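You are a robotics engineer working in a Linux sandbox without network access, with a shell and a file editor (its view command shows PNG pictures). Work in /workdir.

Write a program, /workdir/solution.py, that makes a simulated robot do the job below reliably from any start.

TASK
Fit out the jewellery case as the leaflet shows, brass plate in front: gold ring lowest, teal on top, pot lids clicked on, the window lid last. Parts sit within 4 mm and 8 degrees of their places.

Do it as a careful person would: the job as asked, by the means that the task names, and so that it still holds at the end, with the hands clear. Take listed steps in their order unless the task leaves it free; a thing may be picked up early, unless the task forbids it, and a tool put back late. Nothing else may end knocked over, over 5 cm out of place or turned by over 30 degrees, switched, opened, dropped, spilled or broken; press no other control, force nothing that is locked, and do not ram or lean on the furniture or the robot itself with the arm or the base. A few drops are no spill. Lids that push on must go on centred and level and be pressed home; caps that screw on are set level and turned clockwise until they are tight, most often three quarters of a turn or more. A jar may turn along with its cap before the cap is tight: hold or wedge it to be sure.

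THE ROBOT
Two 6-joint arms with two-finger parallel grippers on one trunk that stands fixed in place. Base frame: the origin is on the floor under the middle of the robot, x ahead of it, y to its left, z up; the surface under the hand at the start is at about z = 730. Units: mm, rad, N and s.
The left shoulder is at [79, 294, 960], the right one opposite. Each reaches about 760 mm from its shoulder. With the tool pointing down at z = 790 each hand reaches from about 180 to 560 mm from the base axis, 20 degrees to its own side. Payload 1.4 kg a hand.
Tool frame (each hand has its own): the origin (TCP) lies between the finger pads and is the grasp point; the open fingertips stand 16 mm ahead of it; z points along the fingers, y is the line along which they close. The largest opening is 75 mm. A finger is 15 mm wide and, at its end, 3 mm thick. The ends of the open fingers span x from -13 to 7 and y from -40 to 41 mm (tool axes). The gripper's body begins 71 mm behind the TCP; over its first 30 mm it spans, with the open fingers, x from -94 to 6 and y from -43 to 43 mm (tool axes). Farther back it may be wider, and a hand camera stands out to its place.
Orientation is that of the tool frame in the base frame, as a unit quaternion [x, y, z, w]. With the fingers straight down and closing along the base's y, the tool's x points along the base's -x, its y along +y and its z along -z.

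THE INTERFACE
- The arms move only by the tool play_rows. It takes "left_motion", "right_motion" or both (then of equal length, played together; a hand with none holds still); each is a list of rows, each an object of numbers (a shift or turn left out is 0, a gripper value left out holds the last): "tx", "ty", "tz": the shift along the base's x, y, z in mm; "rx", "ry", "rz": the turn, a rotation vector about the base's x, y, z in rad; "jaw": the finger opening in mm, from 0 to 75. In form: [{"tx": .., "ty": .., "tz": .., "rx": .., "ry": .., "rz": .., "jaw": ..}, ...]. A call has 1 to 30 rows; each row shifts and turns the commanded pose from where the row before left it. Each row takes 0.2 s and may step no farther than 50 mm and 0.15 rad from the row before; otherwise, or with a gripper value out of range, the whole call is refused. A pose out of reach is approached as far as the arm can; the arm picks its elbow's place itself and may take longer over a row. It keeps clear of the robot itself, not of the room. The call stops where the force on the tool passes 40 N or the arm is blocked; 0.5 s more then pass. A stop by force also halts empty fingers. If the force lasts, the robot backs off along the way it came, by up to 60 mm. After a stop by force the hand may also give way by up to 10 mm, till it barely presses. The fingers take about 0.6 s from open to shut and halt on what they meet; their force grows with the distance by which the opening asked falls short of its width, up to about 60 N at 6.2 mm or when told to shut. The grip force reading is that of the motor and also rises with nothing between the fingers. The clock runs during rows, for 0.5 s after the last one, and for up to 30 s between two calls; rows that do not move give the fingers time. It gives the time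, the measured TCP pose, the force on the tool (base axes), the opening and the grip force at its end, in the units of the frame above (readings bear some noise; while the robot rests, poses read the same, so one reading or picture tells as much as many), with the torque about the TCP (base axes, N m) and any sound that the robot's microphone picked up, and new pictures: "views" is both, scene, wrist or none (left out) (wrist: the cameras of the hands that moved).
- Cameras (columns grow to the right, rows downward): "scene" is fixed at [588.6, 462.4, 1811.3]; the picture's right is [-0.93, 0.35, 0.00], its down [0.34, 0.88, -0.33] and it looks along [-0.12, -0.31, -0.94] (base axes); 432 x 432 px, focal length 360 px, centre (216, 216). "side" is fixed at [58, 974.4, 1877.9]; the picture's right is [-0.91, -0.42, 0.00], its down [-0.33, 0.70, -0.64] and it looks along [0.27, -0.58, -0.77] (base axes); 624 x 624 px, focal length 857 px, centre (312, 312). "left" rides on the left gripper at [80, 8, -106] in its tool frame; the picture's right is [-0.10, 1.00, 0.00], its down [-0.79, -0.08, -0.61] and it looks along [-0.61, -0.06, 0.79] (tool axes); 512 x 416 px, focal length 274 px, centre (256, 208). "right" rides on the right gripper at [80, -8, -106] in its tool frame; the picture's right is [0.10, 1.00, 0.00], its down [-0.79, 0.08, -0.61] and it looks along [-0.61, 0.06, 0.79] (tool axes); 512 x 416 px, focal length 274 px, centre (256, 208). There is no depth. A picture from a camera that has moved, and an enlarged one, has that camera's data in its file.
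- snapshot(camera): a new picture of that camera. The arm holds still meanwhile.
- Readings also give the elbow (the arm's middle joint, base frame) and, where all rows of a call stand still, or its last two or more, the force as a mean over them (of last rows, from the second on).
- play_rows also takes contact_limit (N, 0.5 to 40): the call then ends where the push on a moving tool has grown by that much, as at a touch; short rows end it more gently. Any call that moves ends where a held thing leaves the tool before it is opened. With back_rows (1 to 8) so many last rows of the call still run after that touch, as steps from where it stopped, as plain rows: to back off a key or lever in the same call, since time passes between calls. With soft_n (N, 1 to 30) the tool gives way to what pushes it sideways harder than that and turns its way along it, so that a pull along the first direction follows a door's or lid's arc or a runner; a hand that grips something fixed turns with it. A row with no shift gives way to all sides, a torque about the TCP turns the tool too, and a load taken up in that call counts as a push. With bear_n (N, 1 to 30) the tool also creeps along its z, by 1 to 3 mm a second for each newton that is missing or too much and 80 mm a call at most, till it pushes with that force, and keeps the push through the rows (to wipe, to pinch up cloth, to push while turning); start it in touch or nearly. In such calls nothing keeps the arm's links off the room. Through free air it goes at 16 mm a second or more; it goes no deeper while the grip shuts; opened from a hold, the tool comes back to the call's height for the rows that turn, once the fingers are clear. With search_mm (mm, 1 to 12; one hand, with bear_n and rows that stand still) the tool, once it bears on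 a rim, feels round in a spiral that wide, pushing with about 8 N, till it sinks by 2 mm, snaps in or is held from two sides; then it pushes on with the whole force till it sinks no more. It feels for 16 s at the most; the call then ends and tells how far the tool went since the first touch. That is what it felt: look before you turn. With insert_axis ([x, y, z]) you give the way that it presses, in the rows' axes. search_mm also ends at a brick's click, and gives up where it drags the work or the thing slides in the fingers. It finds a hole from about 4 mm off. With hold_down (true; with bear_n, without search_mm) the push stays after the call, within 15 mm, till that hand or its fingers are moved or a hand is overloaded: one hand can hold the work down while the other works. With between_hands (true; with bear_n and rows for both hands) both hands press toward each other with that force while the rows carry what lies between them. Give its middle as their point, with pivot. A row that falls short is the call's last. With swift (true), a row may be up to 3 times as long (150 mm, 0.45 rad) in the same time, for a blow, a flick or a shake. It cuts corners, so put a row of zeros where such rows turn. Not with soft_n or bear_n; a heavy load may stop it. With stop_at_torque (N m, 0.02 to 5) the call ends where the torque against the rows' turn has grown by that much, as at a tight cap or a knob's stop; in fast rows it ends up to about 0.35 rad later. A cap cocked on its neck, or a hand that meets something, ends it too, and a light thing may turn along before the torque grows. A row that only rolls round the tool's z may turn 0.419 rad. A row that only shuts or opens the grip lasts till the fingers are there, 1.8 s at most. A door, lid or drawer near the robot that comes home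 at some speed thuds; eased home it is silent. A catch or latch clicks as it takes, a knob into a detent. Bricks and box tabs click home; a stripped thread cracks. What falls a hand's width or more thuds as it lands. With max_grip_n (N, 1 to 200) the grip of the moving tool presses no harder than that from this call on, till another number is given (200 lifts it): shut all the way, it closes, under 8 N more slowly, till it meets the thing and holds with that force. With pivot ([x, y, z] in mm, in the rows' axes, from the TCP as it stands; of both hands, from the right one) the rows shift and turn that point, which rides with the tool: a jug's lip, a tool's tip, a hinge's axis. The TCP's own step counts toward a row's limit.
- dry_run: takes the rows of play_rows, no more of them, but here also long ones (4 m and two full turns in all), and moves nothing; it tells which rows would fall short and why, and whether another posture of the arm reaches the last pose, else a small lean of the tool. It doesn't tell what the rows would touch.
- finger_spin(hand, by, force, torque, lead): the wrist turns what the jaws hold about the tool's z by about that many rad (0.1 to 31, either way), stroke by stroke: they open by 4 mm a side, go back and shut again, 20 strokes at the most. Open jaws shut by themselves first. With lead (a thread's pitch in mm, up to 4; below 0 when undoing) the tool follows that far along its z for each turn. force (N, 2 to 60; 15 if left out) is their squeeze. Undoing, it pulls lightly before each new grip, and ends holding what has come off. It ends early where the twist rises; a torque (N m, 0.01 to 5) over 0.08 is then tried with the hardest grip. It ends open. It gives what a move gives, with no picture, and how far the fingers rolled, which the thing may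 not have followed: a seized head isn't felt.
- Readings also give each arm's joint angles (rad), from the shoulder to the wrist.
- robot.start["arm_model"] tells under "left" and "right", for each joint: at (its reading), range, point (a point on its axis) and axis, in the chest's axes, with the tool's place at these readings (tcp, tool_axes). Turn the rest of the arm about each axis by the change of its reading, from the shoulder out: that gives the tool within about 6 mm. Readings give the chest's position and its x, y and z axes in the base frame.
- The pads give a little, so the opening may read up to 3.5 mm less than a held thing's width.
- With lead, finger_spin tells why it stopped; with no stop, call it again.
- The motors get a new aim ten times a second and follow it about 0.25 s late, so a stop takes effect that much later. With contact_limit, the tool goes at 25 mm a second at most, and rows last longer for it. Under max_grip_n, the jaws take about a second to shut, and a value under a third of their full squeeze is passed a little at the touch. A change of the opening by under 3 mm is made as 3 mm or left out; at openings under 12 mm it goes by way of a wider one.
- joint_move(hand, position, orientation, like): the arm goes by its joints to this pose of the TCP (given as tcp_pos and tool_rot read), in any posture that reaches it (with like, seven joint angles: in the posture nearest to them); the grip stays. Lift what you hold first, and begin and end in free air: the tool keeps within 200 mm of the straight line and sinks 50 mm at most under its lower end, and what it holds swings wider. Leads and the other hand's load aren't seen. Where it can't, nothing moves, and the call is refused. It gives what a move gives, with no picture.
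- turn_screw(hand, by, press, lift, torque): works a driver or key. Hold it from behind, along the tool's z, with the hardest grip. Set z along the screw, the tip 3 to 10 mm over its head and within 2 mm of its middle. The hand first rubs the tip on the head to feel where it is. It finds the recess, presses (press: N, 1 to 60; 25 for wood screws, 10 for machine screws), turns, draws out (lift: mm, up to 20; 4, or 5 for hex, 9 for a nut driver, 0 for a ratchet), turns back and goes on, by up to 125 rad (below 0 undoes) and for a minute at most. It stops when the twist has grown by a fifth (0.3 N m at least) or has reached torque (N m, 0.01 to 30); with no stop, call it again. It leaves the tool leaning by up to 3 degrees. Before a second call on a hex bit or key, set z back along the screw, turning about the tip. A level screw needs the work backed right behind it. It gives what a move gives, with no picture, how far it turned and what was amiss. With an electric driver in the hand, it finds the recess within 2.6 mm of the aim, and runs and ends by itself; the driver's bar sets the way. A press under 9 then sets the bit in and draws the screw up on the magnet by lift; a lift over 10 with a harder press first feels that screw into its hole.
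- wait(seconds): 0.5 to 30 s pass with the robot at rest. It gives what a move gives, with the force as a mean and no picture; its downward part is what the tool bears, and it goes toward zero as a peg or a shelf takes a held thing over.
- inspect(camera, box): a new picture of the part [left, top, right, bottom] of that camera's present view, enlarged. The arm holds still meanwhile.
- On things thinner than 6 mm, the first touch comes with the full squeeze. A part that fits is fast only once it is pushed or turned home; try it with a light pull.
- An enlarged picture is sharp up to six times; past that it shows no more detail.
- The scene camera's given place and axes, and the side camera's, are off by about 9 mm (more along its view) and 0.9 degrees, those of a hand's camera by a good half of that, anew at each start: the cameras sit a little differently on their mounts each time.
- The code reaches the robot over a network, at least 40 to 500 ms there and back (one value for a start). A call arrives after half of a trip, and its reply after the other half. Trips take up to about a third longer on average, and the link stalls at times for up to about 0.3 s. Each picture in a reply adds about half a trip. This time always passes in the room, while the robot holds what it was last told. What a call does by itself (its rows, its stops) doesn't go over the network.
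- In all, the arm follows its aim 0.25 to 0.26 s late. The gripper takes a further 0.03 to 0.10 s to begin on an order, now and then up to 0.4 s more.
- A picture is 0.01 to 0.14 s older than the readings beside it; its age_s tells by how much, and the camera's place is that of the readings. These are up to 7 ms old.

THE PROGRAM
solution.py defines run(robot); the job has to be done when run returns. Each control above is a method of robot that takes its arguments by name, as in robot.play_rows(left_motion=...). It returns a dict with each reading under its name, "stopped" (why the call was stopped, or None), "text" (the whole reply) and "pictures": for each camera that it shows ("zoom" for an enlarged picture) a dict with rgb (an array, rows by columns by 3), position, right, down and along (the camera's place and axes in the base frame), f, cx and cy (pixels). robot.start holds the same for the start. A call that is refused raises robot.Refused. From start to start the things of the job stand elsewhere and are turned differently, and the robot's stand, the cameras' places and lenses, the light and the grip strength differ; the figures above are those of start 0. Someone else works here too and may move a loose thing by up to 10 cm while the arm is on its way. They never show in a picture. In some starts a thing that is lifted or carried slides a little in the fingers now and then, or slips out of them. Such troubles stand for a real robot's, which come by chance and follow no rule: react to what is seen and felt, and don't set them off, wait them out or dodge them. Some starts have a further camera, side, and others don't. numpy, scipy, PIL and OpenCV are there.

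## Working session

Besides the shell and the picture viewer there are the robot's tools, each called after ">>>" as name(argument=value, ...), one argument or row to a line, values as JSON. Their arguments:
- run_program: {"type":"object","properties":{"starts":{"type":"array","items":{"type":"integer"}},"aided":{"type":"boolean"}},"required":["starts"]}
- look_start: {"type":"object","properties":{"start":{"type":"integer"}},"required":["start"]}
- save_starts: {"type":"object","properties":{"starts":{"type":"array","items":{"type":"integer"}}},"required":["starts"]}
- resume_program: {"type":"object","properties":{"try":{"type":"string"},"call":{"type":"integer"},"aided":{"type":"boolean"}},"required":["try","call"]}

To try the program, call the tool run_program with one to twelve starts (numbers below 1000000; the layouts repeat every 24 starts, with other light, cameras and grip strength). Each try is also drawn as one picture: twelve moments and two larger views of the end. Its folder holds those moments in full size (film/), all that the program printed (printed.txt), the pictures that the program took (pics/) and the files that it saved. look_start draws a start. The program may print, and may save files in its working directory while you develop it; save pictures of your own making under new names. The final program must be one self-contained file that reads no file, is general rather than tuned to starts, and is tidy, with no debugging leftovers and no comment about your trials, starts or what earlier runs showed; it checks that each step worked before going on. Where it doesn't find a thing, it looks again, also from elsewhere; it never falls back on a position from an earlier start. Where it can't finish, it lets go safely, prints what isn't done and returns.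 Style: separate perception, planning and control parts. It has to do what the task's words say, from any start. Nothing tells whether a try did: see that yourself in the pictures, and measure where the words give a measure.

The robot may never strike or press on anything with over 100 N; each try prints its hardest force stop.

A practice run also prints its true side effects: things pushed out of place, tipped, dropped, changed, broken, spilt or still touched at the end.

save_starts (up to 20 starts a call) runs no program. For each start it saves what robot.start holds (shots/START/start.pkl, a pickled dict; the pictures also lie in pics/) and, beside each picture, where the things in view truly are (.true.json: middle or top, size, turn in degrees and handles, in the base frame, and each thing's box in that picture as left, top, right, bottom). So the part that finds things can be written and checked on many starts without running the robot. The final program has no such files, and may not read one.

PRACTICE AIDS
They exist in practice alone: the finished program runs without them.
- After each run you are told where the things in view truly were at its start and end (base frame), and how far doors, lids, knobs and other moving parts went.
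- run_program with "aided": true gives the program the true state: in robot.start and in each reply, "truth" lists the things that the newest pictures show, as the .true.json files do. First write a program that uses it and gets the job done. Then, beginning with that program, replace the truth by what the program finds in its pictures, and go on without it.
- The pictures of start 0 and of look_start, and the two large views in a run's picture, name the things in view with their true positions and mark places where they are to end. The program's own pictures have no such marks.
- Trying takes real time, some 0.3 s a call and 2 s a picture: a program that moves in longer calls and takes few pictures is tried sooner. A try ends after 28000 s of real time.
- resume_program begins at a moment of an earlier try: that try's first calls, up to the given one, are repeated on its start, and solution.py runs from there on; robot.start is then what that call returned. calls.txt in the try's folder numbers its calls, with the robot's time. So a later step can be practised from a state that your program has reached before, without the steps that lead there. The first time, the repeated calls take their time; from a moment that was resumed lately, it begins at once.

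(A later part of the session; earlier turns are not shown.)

```bash
cd /workdir; wc -l src/*.py dev/*.py; cat src/00_base.py src/10_shapes.py src/12_things.py
```

```text
   100 src/00_base.py
   217 src/10_shapes.py
   230 src/12_things.py
   117 src/20_arm.py
   101 src/22_calib.py
   178 src/30_view.py
   130 src/40_survey.py
   283 src/50_plan.py
   233 src/60_hand.py
   381 src/70_job.py
    11 dev/data.py
    45 dev/dims.py
    33 dev/dims2.py
     8 dev/ed.py
    13 dev/f1.py
    19 dev/fing.py
    34 dev/fing2.py
    70 dev/harness.py
    11 dev/ks.py
    49 dev/lib.py
    10 dev/mk.py
    47 dev/plan24.py
    46 dev/t1.py
    72 dev/t2.py
    91 dev/t3.py
     4 dev/v1.py
    12 dev/v2.py
     5 dev/v3.py
    15 dev/v4.py
  2565 total
"""Fit out the jewellery case as its leaflet shows.

Lengths are in mm and angles in rad; poses are 4 x 4 matrices in the base frame.
The parts of the program, in order: geometry, models of the things and of the arms,
perception, planning, control, and the job itself.
"""
import copy
import itertools
from collections import namedtuple
from functools import cached_property

import cv2
import numpy as np
from scipy.ndimage import gaussian_filter1d
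from scipy.optimize import least_squares
from scipy.spatial.transform import Rotation


class Trouble(Exception):
    """A step did not work out."""


# ============================================================================ geometry

X, Y, Z = np.eye(3)
DEG = np.pi / 180
norm = np.linalg.norm


def frame(rotation=np.eye(3), origin=(0, 0, 0)):
    pose = np.eye(4)
    pose[:3, :3], pose[:3, 3] = rotation, origin
    return pose


def shift(vector):
    return frame(origin=vector)


def turn(vector, about=(0, 0, 0)):
    """The motion that turns by a rotation vector about a point."""
    rotation = Rotation.from_rotvec(vector).as_matrix()
    return frame(rotation, about - rotation @ about)


def inverse(pose):
    return frame(pose[:3, :3].T, -pose[:3, :3].T @ pose[:3, 3])


def apply(pose, points):
    """Points moved by one pose, or by each of many."""
    moved = np.asarray(points) @ np.swapaxes(pose[..., :3, :3], -1, -2)
    return moved + (pose[:, None, :3, 3] if pose.ndim == 3 else pose[:3, 3])


def nudged(pose, step):
    """The pose shifted by step[:3] and turned about its own origin by step[3:]."""
    return shift(step[:3]) @ turn(step[3:], pose[:3, 3]) @ pose


def difference(goal, pose):
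    """The step for which nudged(pose, step) is the goal."""
    spin = Rotation.from_matrix(goal[:3, :3] @ pose[:3, :3].T).as_rotvec()
    return np.r_[goal[:3, 3] - pose[:3, 3], spin]


def unit(vectors):
    return vectors / (norm(vectors, axis=-1, keepdims=True) + 1e-12)


def wrap(angle, period=2 * np.pi):
    return (angle + period / 2) % period - period / 2


def yaw_of(pose):
    return np.arctan2(pose[1, 0] - pose[0, 1], pose[0, 0] + pose[1, 1])


def tilt_of(pose):
    return np.arccos(np.clip(pose[2, 2], -1, 1))


def standing(x, y, z, yaw=0.0):
    return shift([x, y, z]) @ turn(Z * yaw)


def tool_axes(yaw, lean, side=0.0):
    """The tool pointing down, tipped outward toward the direction yaw, and then sideways."""
    return turn(Z * yaw) @ turn(-Y * lean) @ turn(X * side) @ turn(Y * np.pi)


def grid(*axes):
    return np.stack(np.meshgrid(*axes, indexing='ij'), -1).reshape(-1, len(axes))


def span(half, step):
    """Evenly spaced values from -half to half that include zero."""
    count = int(half / step + 1e-6)
    return np.arange(-count, count + 1) * step


# ============================================================================ models of the things

class Shape:
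    """A rigid shape with its origin in the middle of its foot.

    Its solid is a union of rounded blocks and of tubes about z. What a camera can see of it is
    listed as ridges: points along a line, the line's direction, and the radius with which the
    surface curves round that line (zero for a sharp edge).
    """

    STEP = 2.0

    def __init__(self):
        self.blocks, self.tubes = [], []
        self.ridges = np.zeros((0, 7))

    def _add(self, points, tangents, radius):
        points, tangents = np.broadcast_arrays(np.atleast_2d(points), np.atleast_2d(tangents))
        self.ridges = np.vstack([self.ridges, np.c_[points, unit(tangents), np.full(len(points), radius)]])
        return self

    def line(self, *corners, radius=0.0):
        for a, b in itertools.pairwise(np.array(corners, float)):
            count = max(1, int(norm(b - a) / self.STEP))
            self._add(a + np.outer(np.arange(count) + 0.5, b - a) / count, b - a, radius)
        return self

    def arc(self, centre, size, first=X, second=Y, angle=2 * np.pi, radius=0.0):
        count = max(8, int(size * angle / self.STEP * 1.5))
        angles = (np.arange(count)[:, None] + 0.5) * angle / count
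        return self._add(centre + size * (np.cos(angles) * first + np.sin(angles) * second),
                         np.cos(angles) * second - np.sin(angles) * first, radius)

    def circle(self, size, z, radius=0.0):
        return self.arc(Z * z, size, radius=radius)

    def ball(self, centre, radius):
        return self._add(centre, grid(*[span(1, 1)] * 3)[14:], radius)

    def rectangle(self, x, y, z):
        return self.line((-x, -y, z), (x, -y, z), (x, y, z), (-x, y, z), (-x, -y, z))

    def block(self, low, high, radius=0.0, edges=False):
        low, high = np.minimum(low, high) + radius, np.maximum(low, high) - radius
        self.blocks.append(((low + high) / 2, (high - low) / 2, radius))
        if edges:
            corners = grid(*zip(low, high))
            for a, b in itertools.combinations(corners, 2):
                if np.count_nonzero(a - b) == 1:
                    self.line(a, b, radius=radius)
            for corner in corners if radius else ():
                self.ball(corner, radius)
        return self

    def tube(self, inner, outer, bottom, top):
        self.tubes.append((inner or -outer, outer, bottom, top))
        return self.line(Z * bottom, Z * top, radius=outer)

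    def bounds(self):
        corners = [centre + sign * (half + radius) for centre, half, radius in self.blocks for sign in (-1, 1)]
        corners += [corner for _, r, low, high in self.tubes for corner in ((-r, -r, low), (r, r, high))]
        corners = np.array(corners, float).reshape(-1, 3)
        return corners.min(0, initial=np.inf), corners.max(0, initial=-np.inf)

    @cached_property
    def core(self):
        """Some points that are spread through the solid."""
        low, high = self.bounds()
        points = np.random.default_rng(0).uniform(low, high, (1500, 3))
        return points[self.distance(points) < -0.7][:70]

    @cached_property
    def hull(self):
        """Points on the sharp edges and round the rounded ones, to judge how far the shape extends."""
        points = grid(*np.linspace(*self.bounds(), 9).T)
        slopes = np.stack([self.distance(points + 0.1 * axis) - self.distance(points - 0.1 * axis) for axis in np.eye(3)], -1)
        distance = self.distance(points)
        return (points - unit(slopes) * distance[:, None])[distance > -0.01][::2]

    def hides(self, points, eye):
        """Which points the solid hides from an eye."""
        if self.tubes or any(radius for _, _, radius in self.blocks):
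            return _ray_depth(self, points, eye) < -0.25
        hidden = np.zeros(len(points), bool)
        for centre, half, _ in self.blocks:
            enter, leave = _crossing(points, eye, centre - half + 0.1, centre + half - 0.1)
            hidden |= enter < leave
        return hidden

    def distance(self, points):
        """Signed distance of points from the solid."""
        nearest = np.full(points.shape[:-1], np.inf)
        for centre, half, radius in self.blocks:
            nearest = np.minimum(nearest, _box_distance(np.abs(points - centre) - half) - radius)
        if self.tubes:
            flat = np.stack([norm(points[..., :2], axis=-1), points[..., 2]], -1)
            for inner, outer, bottom, top in self.tubes:
                beyond = np.maximum((inner, bottom) - flat, flat - (outer, top))
                nearest = np.minimum(nearest, _box_distance(beyond))
        return nearest


def _box_distance(beyond):
    outside = np.maximum(beyond, 0)
    return np.sqrt(np.einsum('...i,...i', outside, outside)) + np.minimum(beyond.max(-1), 0)


def _crossing(points, eye, low, high):
    """At what shares of the way from each point to the eye that way enters and leaves a box."""
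    way = eye - points + 1e-9
    a, b = (low - points) / way, (high - points) / way
    return np.minimum(a, b).max(-1, initial=0), np.maximum(a, b).min(-1, initial=1)


def _ray_depth(shape, points, eye):
    """The least signed distance from a shape on the way from each point to the eye."""
    low, high = shape.bounds()
    enter, leave = _crossing(points, eye, low - 1, high + 1)
    depth, near = np.full(len(points), np.inf), enter < leave
    shares = enter[near, None] + (leave - enter)[near, None] * np.linspace(0, 1, 32) ** 1.5
    depth[near] = shape.distance(points[near, None] + shares[..., None] * (eye - points[near, None])).min(-1)
    return depth


class Body:
    """A shape at a pose."""

    def __init__(self, shape, pose):
        self.shape, self.pose = shape, pose
        self.low, self.high = shape.bounds()

    def hides(self, points, eye):
        back = inverse(self.pose)
        return self.shape.hides(apply(back, points), apply(back, eye))

    def distance(self, points, within):
        """Signed distance of points from the body; exact only for those that are within a margin."""
        local = apply(inverse(self.pose), points)
        near = ((local > self.low - within) & (local < self.high + within)).all(-1)
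        out = np.full(near.shape, float(within))
        out[near] = np.minimum(self.shape.distance(local[near]), within)
        return out


class Assembly:
    """Bodies that are fitted to a picture as one shape."""

    def __init__(self, bodies):
        self.bodies = bodies
        self.ridges = np.vstack([np.c_[apply(body.pose, body.shape.ridges[:, :3]), body.shape.ridges[:, 3:6] @ body.pose[:3, :3].T,
                                       body.shape.ridges[:, 6]] for body in bodies])

    @cached_property
    def core(self):
        return np.stack([apply(body.pose, body.shape.core[:30]) for body in self.bodies], 1).reshape(-1, 3)

    def bounds(self):
        return self.ridges[:, :3].min(0), self.ridges[:, :3].max(0)

    def hides(self, points, eye):
        hidden = np.zeros(len(points), bool)
        for body in self.bodies:
            hidden[~hidden] = body.hides(points[~hidden], eye)
        return hidden


class Gripper:
    """The hand at one opening, in the tool frame."""

    # Along a finger: z, x of its back edge, and its inner and outer face beyond half the opening.
    PROFILE = np.array([[-71, -94, 2.7, 26], [-54, -94, 2.7, 25.5], [-50, -80, 2.5, 23.8], [-38, -57, 1.9, 18.7],
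                        [-28, -42.8, 1.4, 14.5], [-16, -32.7, 0.8, 9.5], [-9, -26.8, 0.45, 7.05],
                        [-2, -20.85, 0.1, 5.95], [8, -12.7, 0, 4.15], [15.8, -5.2, 0, 2.75]])
    FRONT, TIP = 6.0, 15.8

    def __init__(self, gap):
        self.gap = gap

    def bounds(self):
        return np.array([-94, -66, -150]), np.array([self.FRONT, 66, self.TIP])

    def hides(self, points, eye):
        return _ray_depth(self, points, eye) < 1.0

    def distance(self, points):
        x, y, z = np.moveaxis(points, -1, 0)
        back, inner, outer = (np.interp(z, self.PROFILE[:, 0], column) for column in self.PROFILE.T[1:])
        side = np.abs(y) - self.gap / 2
        fingers = np.max([x - self.FRONT, back - x, z - self.TIP, -72 - z, inner - side, side - outer], axis=0)
        housing = np.max([x - self.FRONT, -94 - x, z + 53, np.abs(y) - 45], axis=0)
        return np.minimum(fingers, housing)

    def edges(self):
        """The edges of the open fingers that the hand's own camera sees."""
        shape = Shape()
        z, back, inner, outer = self.PROFILE[3:].T
        for sign in (1, -1):
            def y(beyond):
                return sign * (self.gap / 2 + beyond)
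            shape.line(*zip(np.full(len(z), self.FRONT), y(outer), z), (self.FRONT, y(0), self.TIP),
                       *list(zip(back, y(inner), z))[:0:-1])
            shape.line((self.FRONT, y(0.2), 0), (self.FRONT, y(2.75), -38))
        return shape

    def skin(self):
        """Points that cover the fingers, the housing, the wrist and the camera."""
        z = np.r_[np.arange(self.TIP, -20, -4), np.arange(-22, -72, -8)]
        back, inner, outer = (np.interp(z, self.PROFILE[:, 0], column) for column in self.PROFILE.T[1:])
        points = [np.c_[self.FRONT + share * (back - self.FRONT), sign * (self.gap / 2 + face), z]
                  for share in (0, 0.25, 0.5, 0.75, 1) for face in (inner, outer) for sign in (1, -1)]
        points.append(grid(np.linspace(-94, self.FRONT, 6), span(45, 15), [-54, -90]))
        points.append(grid([-75, -44, -13], [-30, 0, 30], [-130, -180, -230, -270]))
        points.append(grid([20, 45], [-12, 12], [-112]))
        points.append(grid([70, 85, 100], [-22, 0, 22], [-100, -115, -132]))
        return np.vstack(points)



MAT = 736.0

# The case frame: x away from the brass plate, y to the left, z up from the underside.
INNER_X, INNER_Y, FLOOR, RIB_TOP, RIM = 77.0, 112.0, 6.0, 34.0, 55.7
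CROSSING, CELL_X, CELL_Y = 38.17, 39.75, 76.33
POT_SEATS = {'white': (-CELL_X, CELL_Y), 'red': (-CELL_X, 0), 'green': (-CELL_X, -CELL_Y)}
POST_SEAT = (CELL_X, 0)
RACK_SLOTS = (40, 0, -40)


def _case():
    shape = Shape().rectangle(85, 120, 0).rectangle(85, 120, RIM)
    shape.rectangle(INNER_X, INNER_Y, FLOOR).rectangle(INNER_X, INNER_Y, RIM)
    shape.block((-85, -120, 0), (85, 120, FLOOR))
    for sign in (1, -1):
        shape.block((sign * INNER_X, -120, 0), (sign * 85, 120, RIM))
        shape.block((-85, sign * INNER_Y, 0), (85, sign * 120, RIM))
        for side in (1, -1):
            shape.line((side * 85, sign * 120, 0), (side * 85, sign * 120, RIM))
            shape.block((side * 3.1, sign * (INNER_Y - 3), 0), (side * 6.1, sign * INNER_Y, RIB_TOP))
            for y in (CROSSING, -CROSSING):
                shape.block((sign * (INNER_X - 3), y + side * 3.1, 0), (sign * INNER_X, y + side * 6.1, RIB_TOP))
    for seat in [*POT_SEATS.values(), POST_SEAT]:
        shape.arc(np.r_[seat, 7.6], 24.4, radius=1.4)
    return shape


def _divider(half, notches, mouth):
    """A plate along x with notches that run from its middle height to the edge at the height mouth."""
    shape = Shape().block((-half, -2.5, 0), (half, 2.5, 34), edges=True)
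    for x, y in itertools.product(notches, (2.5, -2.5)):
        shape.line((x - 3, y, mouth), (x - 3, y, 17), (x + 3, y, 17), (x + 3, y, mouth))
        shape.line((x + 1.2 * y, -2.5, mouth), (x + 1.2 * y, 2.5, mouth))
    return shape


def _rack():
    shape = Shape()
    for near, far in ((-60, -43.2), (-36.8, -3.2), (3.2, 36.8), (43.2, 60)):
        shape.block((near, -61, 0), (far, 61, 13.5), edges=True)
    return shape


def _roll():
    shape = Shape().block((-35.5, -10.5, 0), (35.5, 10.5, 25.5)).block((-35.5, -10.5, 2), (35.5, 10.5, 36), 10.5)
    shape.line((-35.5, 0, 25.5), (35.5, 0, 25.5), radius=10.5).rectangle(35.4, 10.4, 0.1)
    for sign in (1, -1):
        shape.arc(np.array([sign * 35.4, 0, 25.5]), 10.4, Y, Z, np.pi)
        for y in (10.4, -10.4):
            shape.line((sign * 35.4, y, 0), (sign * 35.4, y, 25.5))
    return shape


def _window_lid():
    shape = Shape().rectangle(85, 120, 7).rectangle(85, 120, 15).rectangle(63.2, 98.2, 15)
    for sign in (1, -1):
        shape.block((sign * 85, -120, 7), (sign * 63.2, 120, 15)).block((-85, sign * 120, 7), (85, sign * 98.2, 15))
        shape.block((sign * 76, -111, 0), (sign * 70, 111, 7)).block((-76, sign * 111, 0), (76, sign * 105, 7))
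    return shape.tube(0, 11.4, 27.3, 38.6).circle(11.3, 38.7).circle(11.3, 27.3).tube(0, 5.7, 14, 27.3)


CASE, RACK = _case(), _rack()

Grasp = namedtuple('Grasp', 'pose width cost')


def pinches(width, tips, yaw=0.0, cost=0.0):
    """Grasps from above at every lean, with the fingertips at each of the given points."""
    return [Grasp(shift(tip) @ tool_axes(yaw, lean) @ shift([-np.clip(10 * lean, -2, 2), 0, -Gripper.TIP]), width, cost)
            for tip in tips for lean in np.r_[np.arange(-30, 46, 7.5), 50, 55, 60] * DEG]


def pinches_round(width, centre, axes, cost):
    """Grasps of a middle point from all sides, closing along the y of the given axes."""
    return [Grasp(shift(centre) @ axes @ turn(Y * lean) @ turn(Z * flip) @ shift(-10 * Z), width, cost)
            for lean in np.arange(0, 360, 10) * DEG for flip in (0, np.pi)]


def rocked(edge, degrees, cost):
    """Poses tipped either way over a lower edge along x, from which a thing falls back on its foot."""
    return [(turn(-X * sign * angle * DEG, np.array(edge) * [1, sign, 1]), cost * angle)
            for angle in degrees for sign in (1, -1)]


def raised(variants, heights):
    """The variants, and each of them let go from some mm higher."""
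    return [(shift(Z * height) @ pose, cost + 0.25 * height) for pose, cost in variants for height in (0, *heights)]


UPRIGHT = [(np.eye(4), 0.0)]


class Kind:
    """A kind of part and how it is handled.

    order: into how many equal turns about z its symmetry divides.
    releases: poses, relative to its place, in which it may be let go, each with a cost.
    gates: heights at which it can catch on something, each with the axis along which it then has to give way.
    play: how well it has to be lined up there: along its x and y, and about z.
    feet: the points on which it catches.
    rests: the ways it may lie on the table.
    wobble: how far it may lean there.
    """

    def __init__(self, shape, order, grasps=(), gates=(), play=None, releases=UPRIGHT, rests=(np.eye(4),), wobble=0.02, squeeze=30, watched=False,
                 feet=((0, 0, 0),)):
        self.shape, self.grasps, self.gates, self.play, self.releases = shape, grasps, gates, play, releases
        self.rests, self.wobble, self.squeeze, self.watched, self.round = rests, wobble, squeeze, watched, order > 2
        self.feet = np.array(feet, float)
        self.twins = np.array([turn(Z * 2 * np.pi * k / order) for k in range(order)])
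        self.radius = norm(shape.ridges[:, :2], axis=1).max() + shape.ridges[:, 6].max() * (not self.round)

    @property
    def tolerance(self):
        """How exactly the part is to be lined up: along and about the axes of the base."""
        tilt = np.clip(0.7 / self.radius, 0.006, 0.02)
        return np.array([*self.play[:2], 1.0, tilt, tilt, min(self.play[2], 0.1)])


LONG_DIVIDER = Kind(_divider(111.5, [CROSSING, -CROSSING], 34), 2,
                    pinches(5, [(0, 0, 19)]) + pinches(5, [(x, 0, 19) for x in (18, -18)], cost=0.3)
                    + pinches(5, [(x, 0, 19) for x in (58, -58)], cost=1.5),
                    [(49.7, 0), (28, 1)], (0.5, 0.5, 0.004),
                    UPRIGHT + [(shift(Z * (28 - 1 / (angle * DEG))) @ turn(X * sign * angle * DEG), angle)
                               for angle in (2.5, 4, 5.5, 7, 9) for sign in (1, -1)], squeeze=55, watched=True,
                    feet=[(110, 0, 0), (-110, 0, 0)])
SHORT_DIVIDER = Kind(_divider(76.5, [0], 0), 2, pinches(5, [(x, 0, 19) for x in (17, -17, 24, -24)]),
                     [(49.7, 0), (28, 1), (17, 0)], (0.5, 0.5, 0.005), squeeze=55, watched=True, feet=[(75, 0, 0), (-75, 0, 0)])
PILLOW = Kind(Shape().block((-31, -22, 0), (31, 22, 36.2), 10.4, edges=True), 2,
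              pinches(44, [(0, 0, 16)]) + pinches(62, [(0, 0, 18)], np.pi / 2, cost=0.5)
              + pinches(44, [(-8, 0, 21)], cost=2) + pinches(62, [(0, -3, 21)], np.pi / 2, cost=2.5),
              [(49.7, 0)], (1.0, 1.0, 0.02), raised(UPRIGHT + rocked((0, 11.6, 10.4), (8, 16, 24), 0.08), (6, 12, 18)), wobble=0.08)
ROLL = Kind(_roll(), 2,
            pinches(21, [(0, 0, 18), (0, 0, 22)]) + pinches(21, [(x, 0, 20) for x in (12, -12)], cost=0.3)
            + pinches(21, [(-20, 0, 21)], cost=1.5) + pinches(71, [(0, -2, 23), (0, -2, 27)], np.pi / 2, cost=4)
            + pinches_round(71, (0, 0, 17), turn(Z * np.pi / 2), 3) + pinches_round(36, (0, 0, 18), turn(X * np.pi / 2), 1),
            [(49.7, 0), (34, 0)], (0.7, 0.7, 0.012), raised(UPRIGHT + rocked((0, 10.5, 0), (8, 13, 18), 0.06), (4, 8, 12, 16)),
            (np.eye(4), shift([0, 18, 10.5]) @ turn(X * np.pi / 2)), 0.08)
POST = Kind(Shape().tube(0, 22, 0, 7.5).tube(0, 7.5, 7.5, 40).circle(21.9, 7.4).circle(21.9, 0.1).circle(7.5, 7.5).circle(4.4, 44),
            24, pinches(15, [(0, 0, 22)]), [(49.7, 0), (3, 0)], (0.7, 0.7, 9), rests=(np.eye(4), turn(X * 0.26)), wobble=0.08)
RING = Kind(Shape().tube(9, 12, 0.7, 8.3).circle(12, 8.3).circle(12, 0.7).circle(9, 8.3).circle(9, 0.7),
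            24, pinches(24, [(0, 0, 2.8)]), [(37, 0)], (0.9, 0.9, 9), raised(UPRIGHT, (4, 8, 12)))
POT = Kind(Shape().tube(19, 22, 0, 32).tube(0, 21, 0, 3).circle(22, 31.8).circle(19, 31.8).circle(22, 0),
           24, pinches(44, [(0, 0, 16), (0, 0, 21)]), [(49.7, 0), (3, 0)], (0.7, 0.7, 9))
POT_LID = Kind(Shape().tube(0, 22, 6, 14).tube(0, 18.2, 0, 6).circle(22, 13.9).circle(22, 6).circle(18.1, 0.4).circle(6.6, 14),
               24, pinches(44, [(0, 0, 7.8)]), [(6, 0)], (0.5, 0.5, 9), watched=True)
WINDOW_LID = Kind(_window_lid(), 2, [grasp for yaw in np.arange(12) * np.pi / 12 for grasp in pinches(22.8, [(0, 0, 26)], yaw)],
                  [(7, 0)], (0.6, 0.6, 0.004), squeeze=55, watched=True, feet=[(73, 0, 0), (-73, 0, 0), (0, 108, 0), (0, -108, 0)])


class Part:
    """One part: where it belongs in the case, and where it was last seen."""

    def __init__(self, name, kind, colour, place, onto=()):
        self.name, self.kind, self.shape, self.colour, self.place, self.onto = name, kind, kind.shape, colour, place, onto
        self.pose = None
        self.inside = self.racked = False

    @property
    def body(self):
        return Body(self.shape, self.pose)


def leaflet_steps():
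    """All parts, in the order in which the leaflet puts them in."""
    across = np.pi / 2
    parts = [Part('long divider', LONG_DIVIDER, 'pine', standing(0, 0, FLOOR, across))]
    parts += [Part('short divider', SHORT_DIVIDER, 'pine', standing(0, y, FLOOR)) for y in (-CROSSING, CROSSING)]
    post = Part('ring post', POST, 'black', standing(*POST_SEAT, FLOOR))
    parts += [Part('pillow', PILLOW, 'blue', standing(CELL_X, -CELL_Y, FLOOR, across)), post]
    parts += [Part('ring roll', ROLL, 'pink', standing(CELL_X, CELL_Y + y, FLOOR)) for y in (22, -21.3, 0.3)]
    parts += [Part(f'{colour} ring', RING, colour, standing(*POST_SEAT, FLOOR + 7.5 + 9 * level), [post])
              for level, colour in enumerate(('gold', 'silver', 'teal'))]
    pots = [Part(f'{colour} pot', POT, colour, standing(*seat, FLOOR)) for colour, seat in list(POT_SEATS.items())[::-1]]
    parts += pots + [Part(f'{pot.name} lid', POT_LID, pot.colour, shift(26 * Z) @ pot.place, [pot]) for pot in pots]
    return parts + [Part('window lid', WINDOW_LID, 'walnut', standing(0, 0, RIM - 7))]


class Scene:
    """What is known of the table: the case, the parts, and what else must not be touched."""

    def __init__(self, case):
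        self.case, self.table = case, case.copy()
        self.parts, self.rack = leaflet_steps(), None

    def add_rack(self, pose):
        self.rack = Body(RACK, pose)
        for part, x in zip(self.parts, RACK_SLOTS):
            part.pose, part.racked = pose @ standing(x, 0, 5, np.pi / 2), True

    def loaded_rack(self):
        """The rack and the dividers in it as one part."""
        back = inverse(self.rack.pose)
        shape = Assembly([Body(RACK, np.eye(4))] + [Body(part.shape, back @ part.pose) for part in self.parts if part.racked])
        rack = Part('divider rack', Kind(shape, 1), 'pine', None)
        rack.pose = self.rack.pose
        return rack

    def move_rack(self, pose):
        for part in self.parts:
            if part.racked:
                part.pose = pose @ inverse(self.rack.pose) @ part.pose
        self.rack = Body(RACK, pose)

    def move_case(self, pose):
        """Put the case, with all that is in it, at a new pose."""
        for part in self.parts:
            if part.inside:
                part.pose = pose @ inverse(self.case) @ part.pose
        self.case = pose

    def within_case(self, pose):
        return (np.abs(apply(inverse(self.case), pose[:3, 3])[:2]) < (85, 120)).all()

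    def bodies(self, but=None):
        known = [part.body for part in self.parts if part.pose is not None and part is not but]
        return [Body(CASE, self.case), *known, *filter(None, [self.rack])]

    def filled_case(self, but=None):
        """The case and its contents as one shape."""
        back = inverse(self.case)
        return Assembly([Body(CASE, np.eye(4))] + [Body(part.shape, back @ part.pose)
                                                   for part in self.parts if part.inside and part is not but])

    def leaflet_room(self, points):
        """How far points are from the leaflet, which leans back on its stand behind the case."""
        x, y, z = np.moveaxis(apply(inverse(self.table), points), -1, 0)
        return np.max([0.88 * (138 + 0.5 * z - x), y - 265, -225 - y, z - 290], axis=0)
```

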